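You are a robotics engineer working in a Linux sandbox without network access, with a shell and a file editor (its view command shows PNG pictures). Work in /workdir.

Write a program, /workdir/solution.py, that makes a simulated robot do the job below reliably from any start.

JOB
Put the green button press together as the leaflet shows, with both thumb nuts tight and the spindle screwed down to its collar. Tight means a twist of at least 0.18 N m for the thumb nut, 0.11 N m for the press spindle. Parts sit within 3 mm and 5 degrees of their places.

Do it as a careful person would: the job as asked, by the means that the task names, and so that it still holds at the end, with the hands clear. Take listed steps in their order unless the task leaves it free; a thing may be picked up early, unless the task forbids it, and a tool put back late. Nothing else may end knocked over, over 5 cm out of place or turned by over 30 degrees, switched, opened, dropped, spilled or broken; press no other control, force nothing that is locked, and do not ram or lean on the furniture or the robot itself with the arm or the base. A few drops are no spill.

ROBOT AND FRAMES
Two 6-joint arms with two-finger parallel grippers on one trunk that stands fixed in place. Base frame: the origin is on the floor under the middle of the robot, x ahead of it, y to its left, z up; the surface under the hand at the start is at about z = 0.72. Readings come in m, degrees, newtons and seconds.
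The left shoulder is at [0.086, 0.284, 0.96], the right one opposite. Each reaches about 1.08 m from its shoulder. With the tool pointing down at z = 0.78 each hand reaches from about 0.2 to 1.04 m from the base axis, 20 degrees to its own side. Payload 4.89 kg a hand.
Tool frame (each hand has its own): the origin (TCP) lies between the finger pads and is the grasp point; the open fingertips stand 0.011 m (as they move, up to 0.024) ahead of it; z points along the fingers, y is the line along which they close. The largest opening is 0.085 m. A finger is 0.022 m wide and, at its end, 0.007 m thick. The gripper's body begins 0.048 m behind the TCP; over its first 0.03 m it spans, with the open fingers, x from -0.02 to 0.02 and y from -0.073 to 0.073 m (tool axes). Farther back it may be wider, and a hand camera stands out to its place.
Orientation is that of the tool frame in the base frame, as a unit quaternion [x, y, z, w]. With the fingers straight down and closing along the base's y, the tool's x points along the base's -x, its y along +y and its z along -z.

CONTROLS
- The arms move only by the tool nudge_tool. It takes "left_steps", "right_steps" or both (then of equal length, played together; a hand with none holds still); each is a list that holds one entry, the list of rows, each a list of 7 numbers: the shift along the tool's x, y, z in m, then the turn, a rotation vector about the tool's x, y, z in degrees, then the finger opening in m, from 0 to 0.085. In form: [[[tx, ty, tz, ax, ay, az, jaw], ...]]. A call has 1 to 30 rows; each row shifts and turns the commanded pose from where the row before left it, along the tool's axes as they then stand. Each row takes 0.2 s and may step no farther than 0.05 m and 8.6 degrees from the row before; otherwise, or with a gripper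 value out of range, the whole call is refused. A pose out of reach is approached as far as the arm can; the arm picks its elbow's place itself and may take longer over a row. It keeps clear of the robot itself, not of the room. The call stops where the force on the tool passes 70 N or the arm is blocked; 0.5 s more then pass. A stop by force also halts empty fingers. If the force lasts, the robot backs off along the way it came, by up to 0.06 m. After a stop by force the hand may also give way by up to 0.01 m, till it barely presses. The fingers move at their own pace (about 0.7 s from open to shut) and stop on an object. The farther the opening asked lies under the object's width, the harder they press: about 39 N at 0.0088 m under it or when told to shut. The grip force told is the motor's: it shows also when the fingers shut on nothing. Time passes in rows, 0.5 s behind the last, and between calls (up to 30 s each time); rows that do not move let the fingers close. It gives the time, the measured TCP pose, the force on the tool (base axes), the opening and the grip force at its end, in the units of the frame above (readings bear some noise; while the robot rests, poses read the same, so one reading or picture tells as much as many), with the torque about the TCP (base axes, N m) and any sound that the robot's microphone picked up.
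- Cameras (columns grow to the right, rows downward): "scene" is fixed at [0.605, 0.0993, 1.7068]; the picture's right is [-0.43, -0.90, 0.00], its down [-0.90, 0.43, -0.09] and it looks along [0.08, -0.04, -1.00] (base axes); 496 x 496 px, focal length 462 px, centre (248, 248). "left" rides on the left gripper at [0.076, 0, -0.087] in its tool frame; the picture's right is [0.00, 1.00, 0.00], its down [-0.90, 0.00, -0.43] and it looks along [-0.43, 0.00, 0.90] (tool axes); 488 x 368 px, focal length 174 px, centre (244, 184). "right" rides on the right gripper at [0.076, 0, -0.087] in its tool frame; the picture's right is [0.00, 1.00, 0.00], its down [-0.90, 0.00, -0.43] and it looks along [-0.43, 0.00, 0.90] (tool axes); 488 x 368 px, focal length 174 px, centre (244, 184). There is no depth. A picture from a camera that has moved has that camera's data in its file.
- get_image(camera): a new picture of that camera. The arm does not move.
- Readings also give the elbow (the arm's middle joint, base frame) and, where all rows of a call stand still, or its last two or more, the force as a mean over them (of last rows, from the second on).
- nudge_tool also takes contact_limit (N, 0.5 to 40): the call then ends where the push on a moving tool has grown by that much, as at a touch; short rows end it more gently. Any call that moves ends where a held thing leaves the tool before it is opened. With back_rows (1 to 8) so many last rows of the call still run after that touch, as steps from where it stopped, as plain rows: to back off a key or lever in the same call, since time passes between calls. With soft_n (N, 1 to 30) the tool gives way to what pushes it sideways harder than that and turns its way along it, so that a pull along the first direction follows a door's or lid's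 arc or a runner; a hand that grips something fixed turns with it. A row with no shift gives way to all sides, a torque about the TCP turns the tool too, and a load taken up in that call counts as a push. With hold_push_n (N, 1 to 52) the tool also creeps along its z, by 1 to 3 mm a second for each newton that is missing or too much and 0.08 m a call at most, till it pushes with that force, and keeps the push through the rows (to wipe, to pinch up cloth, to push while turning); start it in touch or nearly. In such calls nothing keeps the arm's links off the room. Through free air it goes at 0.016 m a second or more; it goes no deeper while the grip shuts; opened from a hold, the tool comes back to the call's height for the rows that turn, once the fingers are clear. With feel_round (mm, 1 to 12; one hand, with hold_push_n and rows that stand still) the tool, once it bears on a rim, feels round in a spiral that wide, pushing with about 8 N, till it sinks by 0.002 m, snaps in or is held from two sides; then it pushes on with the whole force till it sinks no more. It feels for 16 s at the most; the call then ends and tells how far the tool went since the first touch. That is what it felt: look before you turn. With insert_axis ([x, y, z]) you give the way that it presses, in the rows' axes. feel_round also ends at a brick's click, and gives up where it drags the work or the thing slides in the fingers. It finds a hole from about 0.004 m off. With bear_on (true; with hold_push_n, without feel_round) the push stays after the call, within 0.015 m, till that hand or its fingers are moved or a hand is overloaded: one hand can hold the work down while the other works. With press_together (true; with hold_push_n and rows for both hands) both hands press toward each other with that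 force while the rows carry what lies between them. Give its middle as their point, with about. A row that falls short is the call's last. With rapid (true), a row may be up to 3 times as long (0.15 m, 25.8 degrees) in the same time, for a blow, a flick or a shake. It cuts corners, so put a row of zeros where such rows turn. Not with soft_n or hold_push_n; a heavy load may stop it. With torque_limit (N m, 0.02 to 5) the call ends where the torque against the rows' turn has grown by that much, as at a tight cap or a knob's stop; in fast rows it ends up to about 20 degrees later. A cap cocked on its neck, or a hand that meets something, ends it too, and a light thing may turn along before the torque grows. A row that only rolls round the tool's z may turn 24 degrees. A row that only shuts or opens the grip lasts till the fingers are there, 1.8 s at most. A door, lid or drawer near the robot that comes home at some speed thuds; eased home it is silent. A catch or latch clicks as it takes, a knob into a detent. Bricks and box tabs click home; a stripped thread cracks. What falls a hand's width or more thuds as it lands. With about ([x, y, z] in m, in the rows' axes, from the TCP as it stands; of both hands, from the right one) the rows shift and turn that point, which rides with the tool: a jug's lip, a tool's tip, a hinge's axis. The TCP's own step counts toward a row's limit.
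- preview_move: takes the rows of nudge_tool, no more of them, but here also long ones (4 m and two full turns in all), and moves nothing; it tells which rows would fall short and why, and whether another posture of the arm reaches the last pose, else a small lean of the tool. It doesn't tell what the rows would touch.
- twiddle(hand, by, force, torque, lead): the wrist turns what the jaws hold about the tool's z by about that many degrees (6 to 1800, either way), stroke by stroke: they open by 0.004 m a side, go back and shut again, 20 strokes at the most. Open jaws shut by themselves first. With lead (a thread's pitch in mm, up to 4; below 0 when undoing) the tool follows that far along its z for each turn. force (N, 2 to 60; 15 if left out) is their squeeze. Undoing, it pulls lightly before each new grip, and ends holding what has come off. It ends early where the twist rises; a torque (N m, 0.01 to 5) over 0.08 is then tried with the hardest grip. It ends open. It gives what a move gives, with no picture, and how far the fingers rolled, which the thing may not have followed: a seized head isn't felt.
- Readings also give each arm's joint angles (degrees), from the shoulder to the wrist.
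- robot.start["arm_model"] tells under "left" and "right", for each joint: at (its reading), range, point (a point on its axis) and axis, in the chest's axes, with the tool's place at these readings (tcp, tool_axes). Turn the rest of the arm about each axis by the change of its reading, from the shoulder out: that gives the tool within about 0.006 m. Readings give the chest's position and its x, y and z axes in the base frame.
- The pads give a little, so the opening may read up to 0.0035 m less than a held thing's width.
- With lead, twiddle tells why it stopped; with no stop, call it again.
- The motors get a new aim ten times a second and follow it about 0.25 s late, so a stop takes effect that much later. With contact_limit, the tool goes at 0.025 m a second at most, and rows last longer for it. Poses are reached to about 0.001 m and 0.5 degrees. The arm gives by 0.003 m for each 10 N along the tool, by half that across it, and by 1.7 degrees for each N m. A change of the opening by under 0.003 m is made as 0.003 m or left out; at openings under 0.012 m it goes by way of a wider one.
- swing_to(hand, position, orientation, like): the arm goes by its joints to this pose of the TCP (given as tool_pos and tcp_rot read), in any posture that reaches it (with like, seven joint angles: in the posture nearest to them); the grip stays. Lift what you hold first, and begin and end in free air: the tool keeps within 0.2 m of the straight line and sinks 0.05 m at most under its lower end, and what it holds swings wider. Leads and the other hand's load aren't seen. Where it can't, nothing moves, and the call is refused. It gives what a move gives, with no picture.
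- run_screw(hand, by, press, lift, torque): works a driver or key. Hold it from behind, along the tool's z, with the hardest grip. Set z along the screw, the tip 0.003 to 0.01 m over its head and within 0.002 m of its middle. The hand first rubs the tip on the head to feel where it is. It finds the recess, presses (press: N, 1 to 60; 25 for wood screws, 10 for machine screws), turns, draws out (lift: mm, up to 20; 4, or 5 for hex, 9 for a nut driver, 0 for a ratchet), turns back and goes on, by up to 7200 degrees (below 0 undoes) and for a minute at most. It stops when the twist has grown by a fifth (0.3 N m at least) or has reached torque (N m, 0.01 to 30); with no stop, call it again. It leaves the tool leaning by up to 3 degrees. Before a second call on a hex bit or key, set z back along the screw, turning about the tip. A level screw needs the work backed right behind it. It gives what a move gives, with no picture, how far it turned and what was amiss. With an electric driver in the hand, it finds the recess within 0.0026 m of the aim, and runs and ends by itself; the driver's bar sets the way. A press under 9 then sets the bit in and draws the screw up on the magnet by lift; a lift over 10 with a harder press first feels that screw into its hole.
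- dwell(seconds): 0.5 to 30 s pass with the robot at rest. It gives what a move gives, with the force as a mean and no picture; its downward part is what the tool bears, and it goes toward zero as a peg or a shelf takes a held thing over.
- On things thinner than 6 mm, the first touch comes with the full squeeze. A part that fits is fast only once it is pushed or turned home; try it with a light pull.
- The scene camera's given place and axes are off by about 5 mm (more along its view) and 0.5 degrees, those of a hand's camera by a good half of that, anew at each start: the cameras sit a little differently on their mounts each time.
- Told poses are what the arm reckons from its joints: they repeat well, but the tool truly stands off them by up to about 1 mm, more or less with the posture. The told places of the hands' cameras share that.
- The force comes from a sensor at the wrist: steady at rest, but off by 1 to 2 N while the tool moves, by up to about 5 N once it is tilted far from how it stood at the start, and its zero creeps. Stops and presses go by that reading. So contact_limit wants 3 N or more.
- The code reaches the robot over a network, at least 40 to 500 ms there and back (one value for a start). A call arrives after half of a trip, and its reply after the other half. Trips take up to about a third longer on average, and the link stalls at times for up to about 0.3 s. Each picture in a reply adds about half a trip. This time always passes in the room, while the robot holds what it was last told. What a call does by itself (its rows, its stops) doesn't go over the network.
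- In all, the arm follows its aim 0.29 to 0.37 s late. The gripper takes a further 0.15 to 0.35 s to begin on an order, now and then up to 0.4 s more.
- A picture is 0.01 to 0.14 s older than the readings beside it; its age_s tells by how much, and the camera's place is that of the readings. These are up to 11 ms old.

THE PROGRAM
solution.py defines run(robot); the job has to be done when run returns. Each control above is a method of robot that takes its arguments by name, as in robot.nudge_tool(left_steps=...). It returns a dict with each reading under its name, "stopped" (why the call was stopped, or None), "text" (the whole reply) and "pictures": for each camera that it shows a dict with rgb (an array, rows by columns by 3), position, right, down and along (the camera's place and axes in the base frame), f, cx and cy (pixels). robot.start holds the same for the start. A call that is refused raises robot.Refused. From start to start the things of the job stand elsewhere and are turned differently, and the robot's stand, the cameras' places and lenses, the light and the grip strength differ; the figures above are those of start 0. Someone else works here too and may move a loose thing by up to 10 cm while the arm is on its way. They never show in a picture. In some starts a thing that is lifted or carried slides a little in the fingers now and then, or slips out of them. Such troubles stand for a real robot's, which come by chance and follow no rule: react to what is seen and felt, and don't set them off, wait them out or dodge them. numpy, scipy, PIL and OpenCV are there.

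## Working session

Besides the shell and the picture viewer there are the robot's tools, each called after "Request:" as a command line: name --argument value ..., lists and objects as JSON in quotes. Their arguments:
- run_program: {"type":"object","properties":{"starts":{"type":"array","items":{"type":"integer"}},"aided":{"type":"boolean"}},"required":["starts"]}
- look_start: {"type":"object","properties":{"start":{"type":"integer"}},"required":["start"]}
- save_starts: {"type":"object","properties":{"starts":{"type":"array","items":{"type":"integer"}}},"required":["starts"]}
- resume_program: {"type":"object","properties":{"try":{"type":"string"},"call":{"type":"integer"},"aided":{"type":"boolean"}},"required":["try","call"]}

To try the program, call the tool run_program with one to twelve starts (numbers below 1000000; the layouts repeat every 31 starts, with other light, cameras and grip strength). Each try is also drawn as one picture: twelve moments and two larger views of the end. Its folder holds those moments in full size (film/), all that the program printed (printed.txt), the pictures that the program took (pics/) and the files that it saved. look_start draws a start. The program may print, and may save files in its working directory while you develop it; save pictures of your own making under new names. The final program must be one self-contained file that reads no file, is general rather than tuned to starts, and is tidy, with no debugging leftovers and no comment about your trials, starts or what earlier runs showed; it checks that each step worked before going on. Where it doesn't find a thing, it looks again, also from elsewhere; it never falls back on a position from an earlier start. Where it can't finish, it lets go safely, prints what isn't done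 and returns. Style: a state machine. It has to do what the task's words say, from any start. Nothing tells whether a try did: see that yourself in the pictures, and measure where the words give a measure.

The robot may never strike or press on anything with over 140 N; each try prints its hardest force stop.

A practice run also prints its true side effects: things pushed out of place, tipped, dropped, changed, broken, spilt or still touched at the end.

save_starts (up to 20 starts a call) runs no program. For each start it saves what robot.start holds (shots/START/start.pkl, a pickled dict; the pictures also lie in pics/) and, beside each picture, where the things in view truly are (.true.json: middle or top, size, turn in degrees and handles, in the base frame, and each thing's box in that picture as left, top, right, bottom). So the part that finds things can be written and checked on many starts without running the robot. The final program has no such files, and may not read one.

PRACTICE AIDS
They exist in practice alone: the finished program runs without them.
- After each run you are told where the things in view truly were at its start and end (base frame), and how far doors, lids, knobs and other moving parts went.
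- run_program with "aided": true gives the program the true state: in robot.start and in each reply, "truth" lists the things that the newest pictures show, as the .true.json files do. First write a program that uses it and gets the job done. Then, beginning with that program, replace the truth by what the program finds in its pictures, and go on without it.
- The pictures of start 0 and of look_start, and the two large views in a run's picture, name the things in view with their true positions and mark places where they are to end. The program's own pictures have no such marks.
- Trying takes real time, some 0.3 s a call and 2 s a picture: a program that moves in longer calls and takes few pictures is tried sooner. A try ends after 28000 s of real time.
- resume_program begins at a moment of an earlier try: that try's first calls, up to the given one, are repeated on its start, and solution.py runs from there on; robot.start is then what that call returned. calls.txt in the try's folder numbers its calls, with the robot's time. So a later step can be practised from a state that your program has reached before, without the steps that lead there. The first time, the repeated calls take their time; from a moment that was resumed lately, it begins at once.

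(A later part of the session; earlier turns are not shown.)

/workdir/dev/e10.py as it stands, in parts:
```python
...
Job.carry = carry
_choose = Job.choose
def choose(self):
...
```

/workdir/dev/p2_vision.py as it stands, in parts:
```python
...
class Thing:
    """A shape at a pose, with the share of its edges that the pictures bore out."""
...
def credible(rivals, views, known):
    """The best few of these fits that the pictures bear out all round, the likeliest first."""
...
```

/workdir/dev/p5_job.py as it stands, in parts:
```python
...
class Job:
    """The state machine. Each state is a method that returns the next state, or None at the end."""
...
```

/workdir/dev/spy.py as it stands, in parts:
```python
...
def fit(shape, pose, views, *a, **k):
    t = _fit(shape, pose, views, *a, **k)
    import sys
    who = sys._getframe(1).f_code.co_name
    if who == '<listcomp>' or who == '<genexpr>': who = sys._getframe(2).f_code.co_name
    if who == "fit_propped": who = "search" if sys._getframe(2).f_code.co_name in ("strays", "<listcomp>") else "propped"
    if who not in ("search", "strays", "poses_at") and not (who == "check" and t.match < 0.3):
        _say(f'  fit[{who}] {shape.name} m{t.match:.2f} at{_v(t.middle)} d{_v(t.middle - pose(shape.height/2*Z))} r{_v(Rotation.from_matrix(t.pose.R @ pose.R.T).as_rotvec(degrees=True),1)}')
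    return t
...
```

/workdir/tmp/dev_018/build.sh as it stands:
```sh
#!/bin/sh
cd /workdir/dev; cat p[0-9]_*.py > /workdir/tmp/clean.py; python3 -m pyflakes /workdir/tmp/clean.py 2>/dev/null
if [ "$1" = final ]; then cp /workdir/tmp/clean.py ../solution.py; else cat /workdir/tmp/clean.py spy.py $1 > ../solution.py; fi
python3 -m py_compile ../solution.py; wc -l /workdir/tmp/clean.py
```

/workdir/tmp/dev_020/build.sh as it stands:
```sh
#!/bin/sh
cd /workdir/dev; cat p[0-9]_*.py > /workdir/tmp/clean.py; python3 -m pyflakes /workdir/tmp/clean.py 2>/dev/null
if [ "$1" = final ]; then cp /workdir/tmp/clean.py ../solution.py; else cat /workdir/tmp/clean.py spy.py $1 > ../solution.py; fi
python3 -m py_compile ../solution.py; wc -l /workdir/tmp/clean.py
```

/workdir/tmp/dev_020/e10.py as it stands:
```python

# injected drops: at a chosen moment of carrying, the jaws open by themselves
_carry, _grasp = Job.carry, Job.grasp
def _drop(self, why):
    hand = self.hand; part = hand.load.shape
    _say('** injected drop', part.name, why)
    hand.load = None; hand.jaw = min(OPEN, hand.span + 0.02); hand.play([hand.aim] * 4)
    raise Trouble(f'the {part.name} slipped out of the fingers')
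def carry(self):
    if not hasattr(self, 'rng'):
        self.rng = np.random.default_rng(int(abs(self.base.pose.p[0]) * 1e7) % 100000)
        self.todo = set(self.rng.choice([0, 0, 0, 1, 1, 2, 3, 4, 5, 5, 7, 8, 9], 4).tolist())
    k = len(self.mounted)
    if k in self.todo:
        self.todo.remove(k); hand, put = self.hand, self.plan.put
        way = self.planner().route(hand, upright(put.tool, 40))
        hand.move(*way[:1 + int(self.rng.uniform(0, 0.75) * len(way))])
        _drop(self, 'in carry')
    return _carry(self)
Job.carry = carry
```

View /workdir/tmp/m.png

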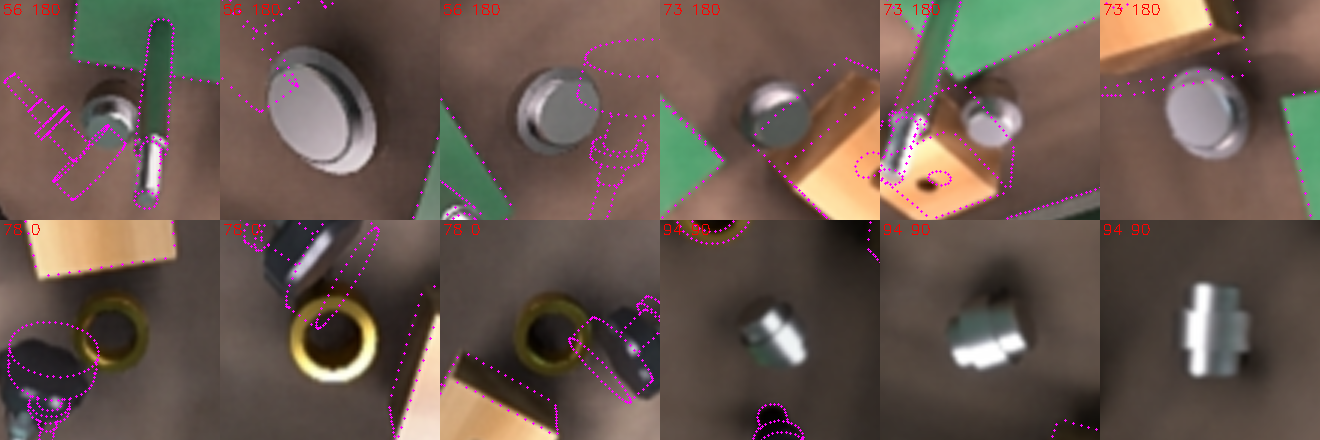

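```bash
cd /workdir; python3 - <<'E'
s=open('dev/e10.py').read(); open('dev/e10.py','w').write(s[:s.index('_choose = Job.choose')])
E
sed -i 's/in ("strays", "<listcomp>") else/in ("strays", "<listcomp>") else/' dev/spy.py; dev/build.sh e10.py
```

```text
1505 /workdir/tmp/clean.py
```

Request:
run_program --starts '[155,157,158,160,162,163,165,168,170,171,178,183]' --aided true

```text
start 155: the program ran to its end; ended at 1677 s after 586 calls; force stops 0; side effects: cp ring was dropped, not set down; cp nut1 was dropped, not set down; cp upper die was dropped, not set down; picture: runs/022_start155/film.png
truly, at the start (base frame, m): lower die middle [0.739, -0.137, 0.737], turned 42.0 degrees; die ring middle [0.644, 0.135, 0.731], turned -59.0 degrees; die spring middle [0.683, 0.302, 0.746], turned 93.0 degrees; die spring middle [0.646, 0.219, 0.746], turned -175.0 degrees; ram plate middle [0.794, 0.283, 0.726], turned -91.0 degrees; upper die middle [0.616, 0.052, 0.737], turned -95.0 degrees; press bridge middle [0.917, 0.165, 0.73], turned 114.0 degrees; thumb nut middle [0.897, -0.154, 0.727], turned 64.0 degrees; thumb nut middle [0.615, -0.137, 0.727], turned 125.0 degrees; press spindle middle [0.707, 0.03, 0.736], turned -30.0 degrees; large flower button middle [0.705, -0.319, 0.724], turned 106.0 degrees; press base middle [0.785, 0.075, 0.788], turned -90.0 degrees; spindle block middle [0.875, -0.055, 0.74], turned -90.0 degrees; large flower button middle [0.789, -0.321, 0.724], turned -125.0 degrees
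truly, at the end (base frame, m): lower die middle [0.785, 0.075, 0.749], turned 62.0 degrees; die ring middle [0.785, 0.076, 0.767], turned -71.0 degrees; die spring middle [0.785, 0.135, 0.768], turned 85.0 degrees; die spring middle [0.784, 0.015, 0.768], turned 168.0 degrees; ram plate middle [0.785, 0.075, 0.8], turned 90.0 degrees; upper die middle [0.785, 0.075, 0.799], turned 154.0 degrees; press bridge middle [0.785, 0.076, 0.842], turned 90.0 degrees; thumb nut middle [0.785, 0.015, 0.855], turned -177.0 degrees; thumb nut middle [0.785, 0.135, 0.855], turned -139.0 degrees; press spindle middle [0.785, 0.076, 0.856], turned -102.0 degrees; brooch back middle [0.69, -0.44, 0.735], turned -95.0 degrees; brooch back middle [0.69, -0.505, 0.735], turned 4.0 degrees; large flower button middle [0.705, -0.319, 0.724], turned 106.0 degrees
Setback: the lower die slipped out of the fingers.
Setback: the die ring slipped out of the fingers.
Setback: the upper die slipped out of the fingers.
Setback: the thumb nut slipped out of the fingers.
Setback: the thumb nut slipped out of the fingers.
Setback: the thumb nut slipped out of the fingers.
The press is put together.

start 157: the program ran to its end; ended at 1361 s after 554 calls; force stops 0; side effects: cp nut1 was dropped, not set down; cp spring0 was dropped, not set down; cp lower die was dropped, not set down; cp ram was dropped, not set down; picture: runs/022_start157/film.png
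truly, at the start (base frame, m): lower die middle [0.642, -0.076, 0.737], turned 123.0 degrees; die ring middle [0.746, -0.269, 0.731], turned 100.0 degrees; die spring middle [0.832, -0.129, 0.746], turned 54.0 degrees; die spring middle [0.648, 0.013, 0.746], turned 146.0 degrees; ram plate middle [0.714, 0.131, 0.726], turned -106.0 degrees; upper die middle [0.584, -0.228, 0.737], turned 112.0 degrees; press bridge middle [0.798, 0.15, 0.73], turned 94.0 degrees; thumb nut middle [0.847, -0.352, 0.727], turned 97.0 degrees; thumb nut middle [0.835, -0.065, 0.727], turned -148.0 degrees; press spindle middle [0.477, -0.248, 0.736], turned -78.0 degrees; large flower button middle [0.655, -0.469, 0.724], turned 106.0 degrees; large flower button middle [0.739, -0.471, 0.724], turned -125.0 degrees; spindle block middle [0.825, -0.205, 0.74], turned -90.0 degrees; large flower button middle [0.826, -0.47, 0.724], turned 4.0 degrees; brooch back middle [0.64, -0.59, 0.735], turned -95.0 degrees; press base middle [0.735, -0.075, 0.788], turned -90.0 degrees
truly, at the end (base frame, m): lower die middle [0.734, -0.075, 0.749], turned 146.0 degrees; die ring middle [0.734, -0.075, 0.767], turned 136.0 degrees; die spring middle [0.734, -0.015, 0.768], turned 34.0 degrees; die spring middle [0.734, -0.135, 0.768], turned 128.0 degrees; ram plate middle [0.734, -0.075, 0.8], turned -90.0 degrees; upper die middle [0.734, -0.075, 0.799], turned 145.0 degrees; press bridge middle [0.735, -0.075, 0.842], turned 90.0 degrees; thumb nut middle [0.735, -0.135, 0.855], turned -127.0 degrees; thumb nut middle [0.735, -0.015, 0.855], turned 33.0 degrees; press spindle middle [0.735, -0.075, 0.856], turned -161.0 degrees; large flower button middle [0.655, -0.469, 0.724], turned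 106.0 degrees; brooch back middle [0.64, -0.59, 0.735], turned -95.0 degrees; brooch back middle [0.64, -0.655, 0.735], turned 4.0 degrees; large flower button middle [0.739, -0.471, 0.724], turned -125.0 degrees
Setback: the lower die slipped out of the fingers.
Setback: the die spring slipped out of the fingers.
Setback: the ram plate slipped out of the fingers.
Setback: the thumb nut slipped out of the fingers.
Setback: the jaws missed the thumb nut.
Setback: the thumb nut is missing.
The press is put together.

start 158: the program ran to its end; ended at 1533 s after 543 calls; force stops 0; side effects: cp nut0 was dropped, not set down; cp spindle was dropped, not set down; cp upper die was dropped, not set down; picture: runs/022_start158/film.png
truly, at the start (base frame, m): lower die middle [0.59, 0.035, 0.737], turned 70.0 degrees; die ring middle [0.945, 0.036, 0.731], turned -108.0 degrees; die spring middle [0.974, 0.108, 0.746], turned 83.0 degrees; die spring middle [0.759, 0.165, 0.746], turned 48.0 degrees; ram plate middle [0.706, -0.02, 0.726], turned 57.0 degrees; upper die middle [0.94, -0.241, 0.737], turned 17.0 degrees; press bridge middle [0.927, 0.171, 0.73], turned 11.0 degrees; thumb nut middle [0.643, -0.16, 0.727], turned -116.0 degrees; thumb nut middle [0.59, -0.207, 0.727], turned 77.0 degrees; press spindle middle [0.834, -0.27, 0.736], turned -170.0 degrees; large flower button middle [0.755, -0.419, 0.724], turned 106.0 degrees
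truly, at the end (base frame, m): lower die middle [0.835, -0.025, 0.749], turned 65.0 degrees; die ring middle [0.835, -0.025, 0.767], turned 177.0 degrees; die spring middle [0.835, 0.035, 0.768], turned 76.0 degrees; die spring middle [0.834, -0.085, 0.768], turned 28.0 degrees; ram plate middle [0.835, -0.025, 0.8], turned 90.0 degrees; upper die middle [0.835, -0.025, 0.799], turned 148.0 degrees; press bridge middle [0.836, -0.026, 0.842], turned -90.0 degrees; thumb nut middle [0.835, 0.035, 0.855], turned -30.0 degrees; thumb nut middle [0.835, -0.085, 0.855], turned -173.0 degrees; press spindle middle [0.836, -0.026, 0.856], turned 64.0 degrees; brooch back middle [0.74, -0.54, 0.735], turned -95.0 degrees; large flower button middle [0.755, -0.419, 0.724], turned 106.0 degrees
Setback: the upper die slipped out of the fingers.
Setback: the thumb nut slipped out of the fingers.
Setback: the thumb nut slipped out of the fingers.
Setback: the press spindle is not where it was.
Setback: the press spindle slipped out of the fingers.
The press is put together.

start 160: the program ran to its end; ended at 1298 s after 501 calls; force stops 0; side effects: cp lower die was dropped, not set down; cp nut1 was dropped, not set down; cp spring1 was dropped, not set down; cp spindle was dropped, not set down; picture: runs/022_start160/film.png
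truly, at the start (base frame, m): lower die middle [0.674, 0.034, 0.737], turned 36.0 degrees; die ring middle [0.86, -0.34, 0.731], turned 113.0 degrees; die spring middle [0.885, 0.175, 0.746], turned -10.0 degrees; die spring middle [0.67, -0.031, 0.746], turned -145.0 degrees; ram plate middle [0.624, 0.226, 0.726], turned 172.0 degrees; upper die middle [0.658, -0.224, 0.737], turned 55.0 degrees; press bridge middle [0.753, 0.129, 0.73], turned 6.0 degrees; thumb nut middle [0.737, -0.345, 0.727], turned -100.0 degrees; thumb nut middle [0.59, -0.215, 0.727], turned -91.0 degrees; press spindle middle [0.95, -0.283, 0.736], turned -63.0 degrees; large flower button middle [0.705, -0.419, 0.724], turned 106.0 degrees; large flower button middle [0.789, -0.421, 0.724], turned -125.0 degrees; spindle block middle [0.875, -0.155, 0.74], turned -90.0 degrees; large flower button middle [0.876, -0.42, 0.724], turned 4.0 degrees; press base middle [0.785, -0.025, 0.788], turned -90.0 degrees; brooch back middle [0.69, -0.54, 0.735], turned -95.0 degrees
truly, at the end (base frame, m): lower die middle [0.785, -0.025, 0.749], turned 67.0 degrees; die ring middle [0.785, -0.026, 0.767], turned 148.0 degrees; die spring middle [0.785, -0.086, 0.768], turned -16.0 degrees; die spring middle [0.786, 0.035, 0.768], turned -172.0 degrees; ram plate middle [0.785, -0.025, 0.8], turned 90.0 degrees; upper die middle [0.785, -0.025, 0.799], turned 85.0 degrees; press bridge middle [0.785, -0.026, 0.842], turned -90.0 degrees; thumb nut middle [0.785, -0.085, 0.855], turned 29.0 degrees; thumb nut middle [0.785, 0.035, 0.855], turned 47.0 degrees; press spindle middle [0.785, -0.026, 0.856], turned -75.0 degrees; brooch back middle [0.69, -0.54, 0.735], turned -95.0 degrees; large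 flower button middle [0.705, -0.419, 0.724], turned 106.0 degrees; brooch back middle [0.69, -0.605, 0.735], turned 4.0 degrees
Setback: the lower die slipped out of the fingers.
Setback: the die spring slipped out of the fingers.
Setback: the thumb nut slipped out of the fingers.
Setback: the press spindle slipped out of the fingers.
The press is put together.

start 162: the program ran to its end; ended at 1437 s after 583 calls; force stops 0; side effects: cp ram was dropped, not set down; cp lower die was dropped, not set down; cp nut1 was dropped, not set down; picture: runs/022_start162/film.png
truly, at the start (base frame, m): lower die middle [0.689, -0.022, 0.737], turned 35.0 degrees; die ring middle [0.859, -0.086, 0.731], turned 80.0 degrees; die spring middle [0.612, 0.194, 0.746], turned 116.0 degrees; die spring middle [0.879, 0.202, 0.746], turned 134.0 degrees; ram plate middle [0.64, 0.308, 0.726], turned -169.0 degrees; upper die middle [0.633, 0.114, 0.737], turned 58.0 degrees; press bridge middle [0.83, 0.358, 0.73], turned 109.0 degrees; thumb nut middle [0.723, -0.165, 0.727], turned -42.0 degrees; thumb nut middle [0.877, 0.132, 0.727], turned -47.0 degrees; press spindle middle [0.84, -0.16, 0.736], turned 174.0 degrees; large flower button middle [0.705, -0.269, 0.724], turned 106.0 degrees; press base middle [0.785, 0.125, 0.788], turned -90.0 degrees; spindle block middle [0.875, -0.005, 0.74], turned -90.0 degrees
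truly, at the end (base frame, m): lower die middle [0.785, 0.124, 0.749], turned 28.0 degrees; die ring middle [0.785, 0.124, 0.767], turned 71.0 degrees; die spring middle [0.785, 0.185, 0.768], turned 130.0 degrees; die spring middle [0.785, 0.065, 0.768], turned 134.0 degrees; ram plate middle [0.785, 0.125, 0.8], turned 90.0 degrees; upper die middle [0.785, 0.126, 0.799], turned 39.0 degrees; press bridge middle [0.785, 0.124, 0.842], turned 90.0 degrees; thumb nut middle [0.785, 0.065, 0.855], turned 85.0 degrees; thumb nut middle [0.785, 0.185, 0.855], turned -159.0 degrees; press spindle middle [0.785, 0.124, 0.856], turned -156.0 degrees; brooch back middle [0.69, -0.455, 0.735], turned 4.0 degrees; brooch back middle [0.69, -0.39, 0.735], turned -95.0 degrees; brooch back middle [0.69, -0.52, 0.735], turned 103.0 degrees; large flower button middle [0.705, -0.269, 0.724], turned 106.0 degrees
Setback: the lower die slipped out of the fingers.
Setback: the lower die is missing.
Setback: the ram plate slipped out of the fingers.
Setback: the thumb nut slipped out of the fingers.
The press is put together.

start 163: the program ran to its end; ended at 720 s after 252 calls; force stops 0; side effects: none; picture: runs/022_start163/film.png
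truly, at the start (base frame, m): lower die middle [0.967, -0.118, 0.737], turned 172.0 degrees; die ring middle [0.867, -0.081, 0.731], turned -45.0 degrees; die spring middle [0.538, -0.057, 0.746], turned 49.0 degrees; die spring middle [0.827, 0.125, 0.746], turned -52.0 degrees; ram plate middle [0.601, 0.182, 0.726], turned 96.0 degrees; upper die middle [0.625, 0.02, 0.737], turned 61.0 degrees; press bridge middle [0.713, 0.274, 0.73], turned -26.0 degrees; thumb nut middle [0.685, -0.187, 0.727], turned 61.0 degrees; thumb nut middle [0.772, -0.157, 0.727], turned -48.0 degrees; press spindle middle [0.715, -0.093, 0.736], turned -171.0 degrees; press base middle [0.785, 0.042, 0.788], turned -45.0 degrees
truly, at the end (base frame, m): lower die middle [0.868, -0.046, 0.737], turned -142.0 degrees; die ring middle [0.622, -0.095, 0.731], turned -84.0 degrees; die spring middle [0.538, -0.057, 0.746], turned 49.0 degrees; die spring middle [0.827, 0.125, 0.746], turned -52.0 degrees; ram plate middle [0.601, 0.182, 0.726], turned 96.0 degrees; upper die middle [0.625, 0.02, 0.737], turned 61.0 degrees; press bridge middle [0.713, 0.274, 0.73], turned -26.0 degrees; thumb nut middle [0.685, -0.187, 0.727], turned 61.0 degrees; thumb nut middle [0.772, -0.157, 0.727], turned -48.0 degrees; press spindle middle [0.715, -0.093, 0.736], turned -171.0 degrees
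Setback: the lower die slipped out of the fingers.
Setback: the lower die is missing.
Setback: the lower die has shifted in the fingers.
Setback: the lower die is not where it was.
Setback: the lower die has shifted in the fingers.
Setback: the lower die has shifted in the fingers.
Setback: the lower die does not go in.
Setback: the lower die is missing.
Not done: lower die, die ring, die spring, die spring, ram plate, upper die, press bridge, thumb nut, thumb nut, press spindle

start 165: the program ran to its end; ended at 1039 s after 383 calls; force stops 0; side effects: none; picture: runs/022_start165/film.png
truly, at the start (base frame, m): lower die middle [0.759, -0.185, 0.737], turned -2.0 degrees; die ring middle [0.743, 0.0, 0.731], turned -1.0 degrees; die spring middle [0.751, 0.215, 0.746], turned -40.0 degrees; die spring middle [0.682, 0.309, 0.746], turned 177.0 degrees; ram plate middle [0.901, 0.282, 0.726], turned 150.0 degrees; upper die middle [0.717, -0.128, 0.737], turned 38.0 degrees; press bridge middle [0.627, 0.193, 0.73], turned -100.0 degrees; thumb nut middle [0.687, 0.036, 0.727], turned 114.0 degrees; thumb nut middle [0.823, -0.116, 0.727], turned -58.0 degrees; press spindle middle [0.941, -0.215, 0.736], turned -20.0 degrees; press base middle [0.835, 0.075, 0.788], turned -90.0 degrees; large flower button middle [0.755, -0.319, 0.724], turned 106.0 degrees
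truly, at the end (base frame, m): lower die middle [0.835, 0.074, 0.749], turned 33.0 degrees; die ring middle [0.836, 0.074, 0.767], turned -6.0 degrees; die spring middle [0.835, 0.135, 0.768], turned -54.0 degrees; die spring middle [0.835, 0.015, 0.768], turned 154.0 degrees; ram plate middle [0.835, 0.075, 0.8], turned 90.0 degrees; upper die middle [0.452, 0.016, 0.737], turned 10.0 degrees; press bridge middle [0.627, 0.193, 0.73], turned -100.0 degrees; thumb nut middle [0.687, 0.036, 0.727], turned 114.0 degrees; thumb nut middle [0.823, -0.116, 0.727], turned -58.0 degrees; press spindle middle [0.941, -0.215, 0.736], turned -20.0 degrees; brooch back middle [0.74, -0.44, 0.735], turned -95.0 degrees; brooch back middle [0.74, -0.505, 0.735], turned 4.0 degrees
Setback: the die spring slipped out of the fingers.
Setback: the upper die slipped out of the fingers.
Setback: the upper die is missing.
Setback: the upper die slipped out of the fingers.
Setback: the upper die slipped out of the fingers.
Setback: the upper die is missing.
Setback: the upper die is missing.
Not done: upper die, press bridge, thumb nut, thumb nut, press spindle

start 168: the program ran to its end; ended at 1337 s after 512 calls; force stops 0; side effects: cp upper die was dropped, not set down; cp lower die was dropped, not set down; cp ring was dropped, not set down; picture: runs/022_start168/film.png
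truly, at the start (base frame, m): lower die middle [0.694, 0.098, 0.737], turned -151.0 degrees; die ring middle [0.762, -0.179, 0.731], turned 33.0 degrees; die spring middle [0.815, -0.138, 0.746], turned 81.0 degrees; die spring middle [0.552, 0.112, 0.746], turned -92.0 degrees; ram plate middle [0.782, 0.222, 0.726], turned 81.0 degrees; upper die middle [0.974, -0.154, 0.737], turned 42.0 degrees; press bridge middle [0.605, -0.014, 0.73], turned 150.0 degrees; thumb nut middle [0.974, -0.049, 0.727], turned 29.0 degrees; thumb nut middle [0.747, -0.069, 0.727], turned -3.0 degrees; press spindle middle [0.856, -0.224, 0.736], turned 176.0 degrees; press base middle [0.856, 0.042, 0.788], turned -45.0 degrees; press leaflet middle [1.061, 0.242, 0.853], turned -46.0 degrees
truly, at the end (base frame, m): lower die middle [0.855, 0.041, 0.749], turned -143.0 degrees; die ring middle [0.855, 0.041, 0.767], turned 32.0 degrees; die spring middle [0.813, 0.085, 0.768], turned 94.0 degrees; die spring middle [0.897, 0.0, 0.768], turned -83.0 degrees; ram plate middle [0.855, 0.042, 0.8], turned -45.0 degrees; upper die middle [0.855, 0.042, 0.799], turned -151.0 degrees; press bridge middle [0.855, 0.041, 0.842], turned 134.0 degrees; thumb nut middle [0.813, 0.085, 0.855], turned 120.0 degrees; thumb nut middle [0.897, -0.001, 0.855], turned 133.0 degrees; press spindle middle [0.855, 0.041, 0.856], turned -149.0 degrees
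Setback: the lower die slipped out of the fingers.
Setback: the die ring slipped out of the fingers.
Setback: the upper die slipped out of the fingers.
The press is put together.

start 170: the program ran to its end; ended at 1267 s after 532 calls; force stops 0; side effects: none; picture: runs/022_start170/film.png
truly, at the start (base frame, m): lower die middle [0.753, -0.252, 0.737], turned -38.0 degrees; die ring middle [0.61, -0.322, 0.731], turned 44.0 degrees; die spring middle [0.612, 0.026, 0.746], turned 3.0 degrees; die spring middle [0.494, -0.167, 0.746], turned 127.0 degrees; ram plate middle [0.708, 0.12, 0.726], turned -52.0 degrees; upper die middle [0.936, -0.187, 0.737], turned 113.0 degrees; press bridge middle [0.544, 0.089, 0.73], turned 33.0 degrees; thumb nut middle [0.629, -0.25, 0.727], turned 70.0 degrees; thumb nut middle [1.029, -0.125, 0.727], turned 55.0 degrees; press spindle middle [0.896, -0.26, 0.736], turned 24.0 degrees; press base middle [0.714, -0.099, 0.788], turned -45.0 degrees; spindle block middle [0.87, -0.127, 0.74], turned -45.0 degrees; large flower button middle [0.936, -0.434, 0.724], turned 151.0 degrees; large flower button middle [0.997, -0.376, 0.724], turned -80.0 degrees; press leaflet middle [0.911, 0.122, 0.853], turned -44.0 degrees
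truly, at the end (base frame, m): lower die middle [0.714, -0.099, 0.749], turned -27.0 degrees; die ring middle [0.714, -0.099, 0.767], turned 54.0 degrees; die spring middle [0.756, -0.142, 0.768], turned -15.0 degrees; die spring middle [0.672, -0.056, 0.768], turned 122.0 degrees; ram plate middle [0.714, -0.1, 0.8], turned -45.0 degrees; upper die middle [0.715, -0.1, 0.799], turned 131.0 degrees; press bridge middle [0.713, -0.1, 0.842], turned -46.0 degrees; thumb nut middle [0.756, -0.142, 0.855], turned -158.0 degrees; thumb nut middle [0.672, -0.057, 0.855], turned -178.0 degrees; press spindle middle [0.713, -0.1, 0.856], turned -26.0 degrees
Setback: the lower die slipped out of the fingers.
Setback: the lower die slipped out of the fingers.
Setback: the ram plate slipped out of the fingers.
Setback: the thumb nut does not go in.
Setback: the thumb nut slipped out of the fingers.
Setback: the thumb nut is not home yet.
Setback: the press spindle slipped out of the fingers.
Setback: the press spindle is missing.
The press is put together.

start 171: the program ran to its end; ended at 1317 s after 496 calls; force stops 0; side effects: none; picture: runs/022_start171/film.png
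truly, at the start (base frame, m): lower die middle [0.801, -0.247, 0.737], turned 110.0 degrees; die ring middle [0.692, -0.097, 0.731], turned -120.0 degrees; die spring middle [0.621, 0.032, 0.746], turned 58.0 degrees; die spring middle [0.85, 0.103, 0.746], turned -82.0 degrees; ram plate middle [0.738, 0.235, 0.726], turned -171.0 degrees; upper die middle [0.72, -0.276, 0.737], turned -126.0 degrees; press bridge middle [0.742, 0.136, 0.73], turned -153.0 degrees; thumb nut middle [0.878, -0.254, 0.727], turned 17.0 degrees; thumb nut middle [0.957, -0.258, 0.727], turned 52.0 degrees; press spindle middle [0.924, -0.18, 0.736], turned -137.0 degrees; large flower button middle [0.705, -0.419, 0.724], turned 106.0 degrees; large flower button middle [0.789, -0.421, 0.724], turned -125.0 degrees; brooch back middle [0.69, -0.54, 0.735], turned -95.0 degrees; spindle block middle [0.875, -0.155, 0.74], turned -90.0 degrees; press base middle [0.785, -0.025, 0.788], turned -90.0 degrees; large flower button middle [0.876, -0.42, 0.724], turned 4.0 degrees
truly, at the end (base frame, m): lower die middle [0.785, -0.025, 0.749], turned 140.0 degrees; die ring middle [0.785, -0.025, 0.767], turned -93.0 degrees; die spring middle [0.785, 0.034, 0.768], turned 55.0 degrees; die spring middle [0.785, -0.085, 0.768], turned -101.0 degrees; ram plate middle [0.785, -0.025, 0.8], turned 90.0 degrees; upper die middle [0.785, -0.024, 0.799], turned -96.0 degrees; press bridge middle [0.785, -0.026, 0.842], turned 90.0 degrees; thumb nut middle [0.785, -0.085, 0.855], turned 144.0 degrees; thumb nut middle [0.785, 0.035, 0.855], turned -171.0 degrees; press spindle middle [0.785, -0.026, 0.856], turned -17.0 degrees; brooch back middle [0.69, -0.54, 0.735], turned -95.0 degrees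; large flower button middle [0.705, -0.419, 0.724], turned 106.0 degrees; brooch back middle [0.69, -0.605, 0.735], turned 4.0 degrees
Setback: the die ring is not where it was.
Setback: the die spring slipped out of the fingers.
Setback: the press spindle slipped out of the fingers.
Setback: something is in the way of the press spindle.
The press is put together.

start 178: the program ran to its end; ended at 1295 s after 536 calls; force stops 0; side effects: cp upper die was dropped, not set down; cp nut0 was dropped, not set down; cp lower die was dropped, not set down; picture: runs/022_start178/film.png
truly, at the start (base frame, m): lower die middle [0.707, -0.178, 0.737], turned -160.0 degrees; die ring middle [1.011, -0.192, 0.731], turned -154.0 degrees; die spring middle [0.778, 0.354, 0.746], turned 102.0 degrees; die spring middle [0.747, 0.177, 0.746], turned -77.0 degrees; ram plate middle [0.967, 0.125, 0.726], turned 73.0 degrees; upper die middle [0.599, 0.07, 0.737], turned 158.0 degrees; press bridge middle [0.926, 0.328, 0.73], turned -85.0 degrees; thumb nut middle [0.735, 0.069, 0.727], turned 80.0 degrees; thumb nut middle [0.714, -0.082, 0.727], turned 80.0 degrees; press spindle middle [0.916, -0.077, 0.736], turned -58.0 degrees; large flower button middle [0.755, -0.269, 0.724], turned 106.0 degrees; brooch back middle [0.74, -0.39, 0.735], turned -95.0 degrees
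truly, at the end (base frame, m): lower die middle [0.835, 0.125, 0.749], turned 100.0 degrees; die ring middle [0.835, 0.126, 0.767], turned -169.0 degrees; die spring middle [0.835, 0.185, 0.768], turned 97.0 degrees; die spring middle [0.835, 0.065, 0.768], turned -79.0 degrees; ram plate middle [0.836, 0.124, 0.8], turned 90.0 degrees; upper die middle [0.836, 0.125, 0.799], turned 15.0 degrees; press bridge middle [0.836, 0.125, 0.842], turned -90.0 degrees; thumb nut middle [0.835, 0.185, 0.855], turned -161.0 degrees; thumb nut middle [0.835, 0.065, 0.855], turned -149.0 degrees; press spindle middle [0.836, 0.125, 0.856], turned 17.0 degrees; brooch back middle [0.74, -0.455, 0.735], turned 4.0 degrees; brooch back middle [0.74, -0.39, 0.735], turned -95.0 degrees; brooch back middle [0.74, -0.52, 0.735], turned 103.0 degrees
Setback: the lower die slipped out of the fingers.
Setback: the ram plate slipped out of the fingers.
Setback: the upper die slipped out of the fingers.
Setback: the thumb nut slipped out of the fingers.
The press is put together.

start 183: the program ran to its end; ended at 186 s after 63 calls; force stops 0; side effects: none; picture: runs/022_start183/film.png
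truly, at the start (base frame, m): lower die middle [0.79, -0.247, 0.737], turned 41.0 degrees; die ring middle [1.032, -0.01, 0.731], turned 46.0 degrees; die spring middle [0.749, 0.032, 0.746], turned 44.0 degrees; die spring middle [0.737, 0.088, 0.746], turned 97.0 degrees; ram plate middle [0.825, 0.029, 0.726], turned -73.0 degrees; upper die middle [0.925, -0.153, 0.737], turned -16.0 degrees; press bridge middle [0.846, 0.266, 0.73], turned -152.0 degrees; thumb nut middle [0.821, -0.165, 0.727], turned -169.0 degrees; thumb nut middle [0.866, -0.103, 0.727], turned 89.0 degrees; press spindle middle [0.689, -0.097, 0.736], turned 137.0 degrees; large flower button middle [0.855, -0.369, 0.724], turned 106.0 degrees; brooch back middle [0.84, -0.49, 0.735], turned -95.0 degrees; brooch back middle [0.84, -0.555, 0.735], turned 4.0 degrees; large flower button middle [0.939, -0.371, 0.724], turned -125.0 degrees; brooch back middle [0.84, -0.62, 0.735], turned 103.0 degrees; brooch jig middle [0.927, -0.555, 0.728], turned -90.0 degrees
truly, at the end (base frame, m): lower die middle [0.934, 0.024, 0.749], turned 26.0 degrees; die ring middle [1.032, -0.01, 0.731], turned 46.0 degrees; die spring middle [0.749, 0.032, 0.746], turned 44.0 degrees; die spring middle [0.737, 0.088, 0.746], turned 97.0 degrees; ram plate middle [0.825, 0.029, 0.726], turned -73.0 degrees; upper die middle [0.925, -0.153, 0.737], turned -16.0 degrees; press bridge middle [0.846, 0.266, 0.73], turned -152.0 degrees; thumb nut middle [0.821, -0.165, 0.727], turned -169.0 degrees; thumb nut middle [0.866, -0.103, 0.727], turned 89.0 degrees; press spindle middle [0.689, -0.097, 0.736], turned 137.0 degrees
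Setback: no hand can take the die ring where it lies.
Setback: no hand can take the die ring where it lies.
Setback: no hand can take the die ring where it lies.
Setback: no hand can take the die ring where it lies.
Not done: die ring, die spring, die spring, ram plate, upper die, press bridge, thumb nut, thumb nut, press spindle
```

```bash
cd /workdir; ls; ls dev; wc -l dev/p*
```

```text
__pycache__
dev
pics
runs
shots
solution.py
start0
tmp
brief.sh
build.sh
e1.py
e10.py
e2.py
e3.py
e4.py
e5.py
e6.py
e7.py
e8.py
e9.py
lib.py
motion.py
p0_head.py
p1_shapes.py
p2_vision.py
p3_motion.py
p4_plan.py
p5_job.py
show.sh
spy.py
   78 dev/p0_head.py
  256 dev/p1_shapes.py
  407 dev/p2_vision.py
  134 dev/p3_motion.py
  154 dev/p4_plan.py
  476 dev/p5_job.py
 1505 total
```

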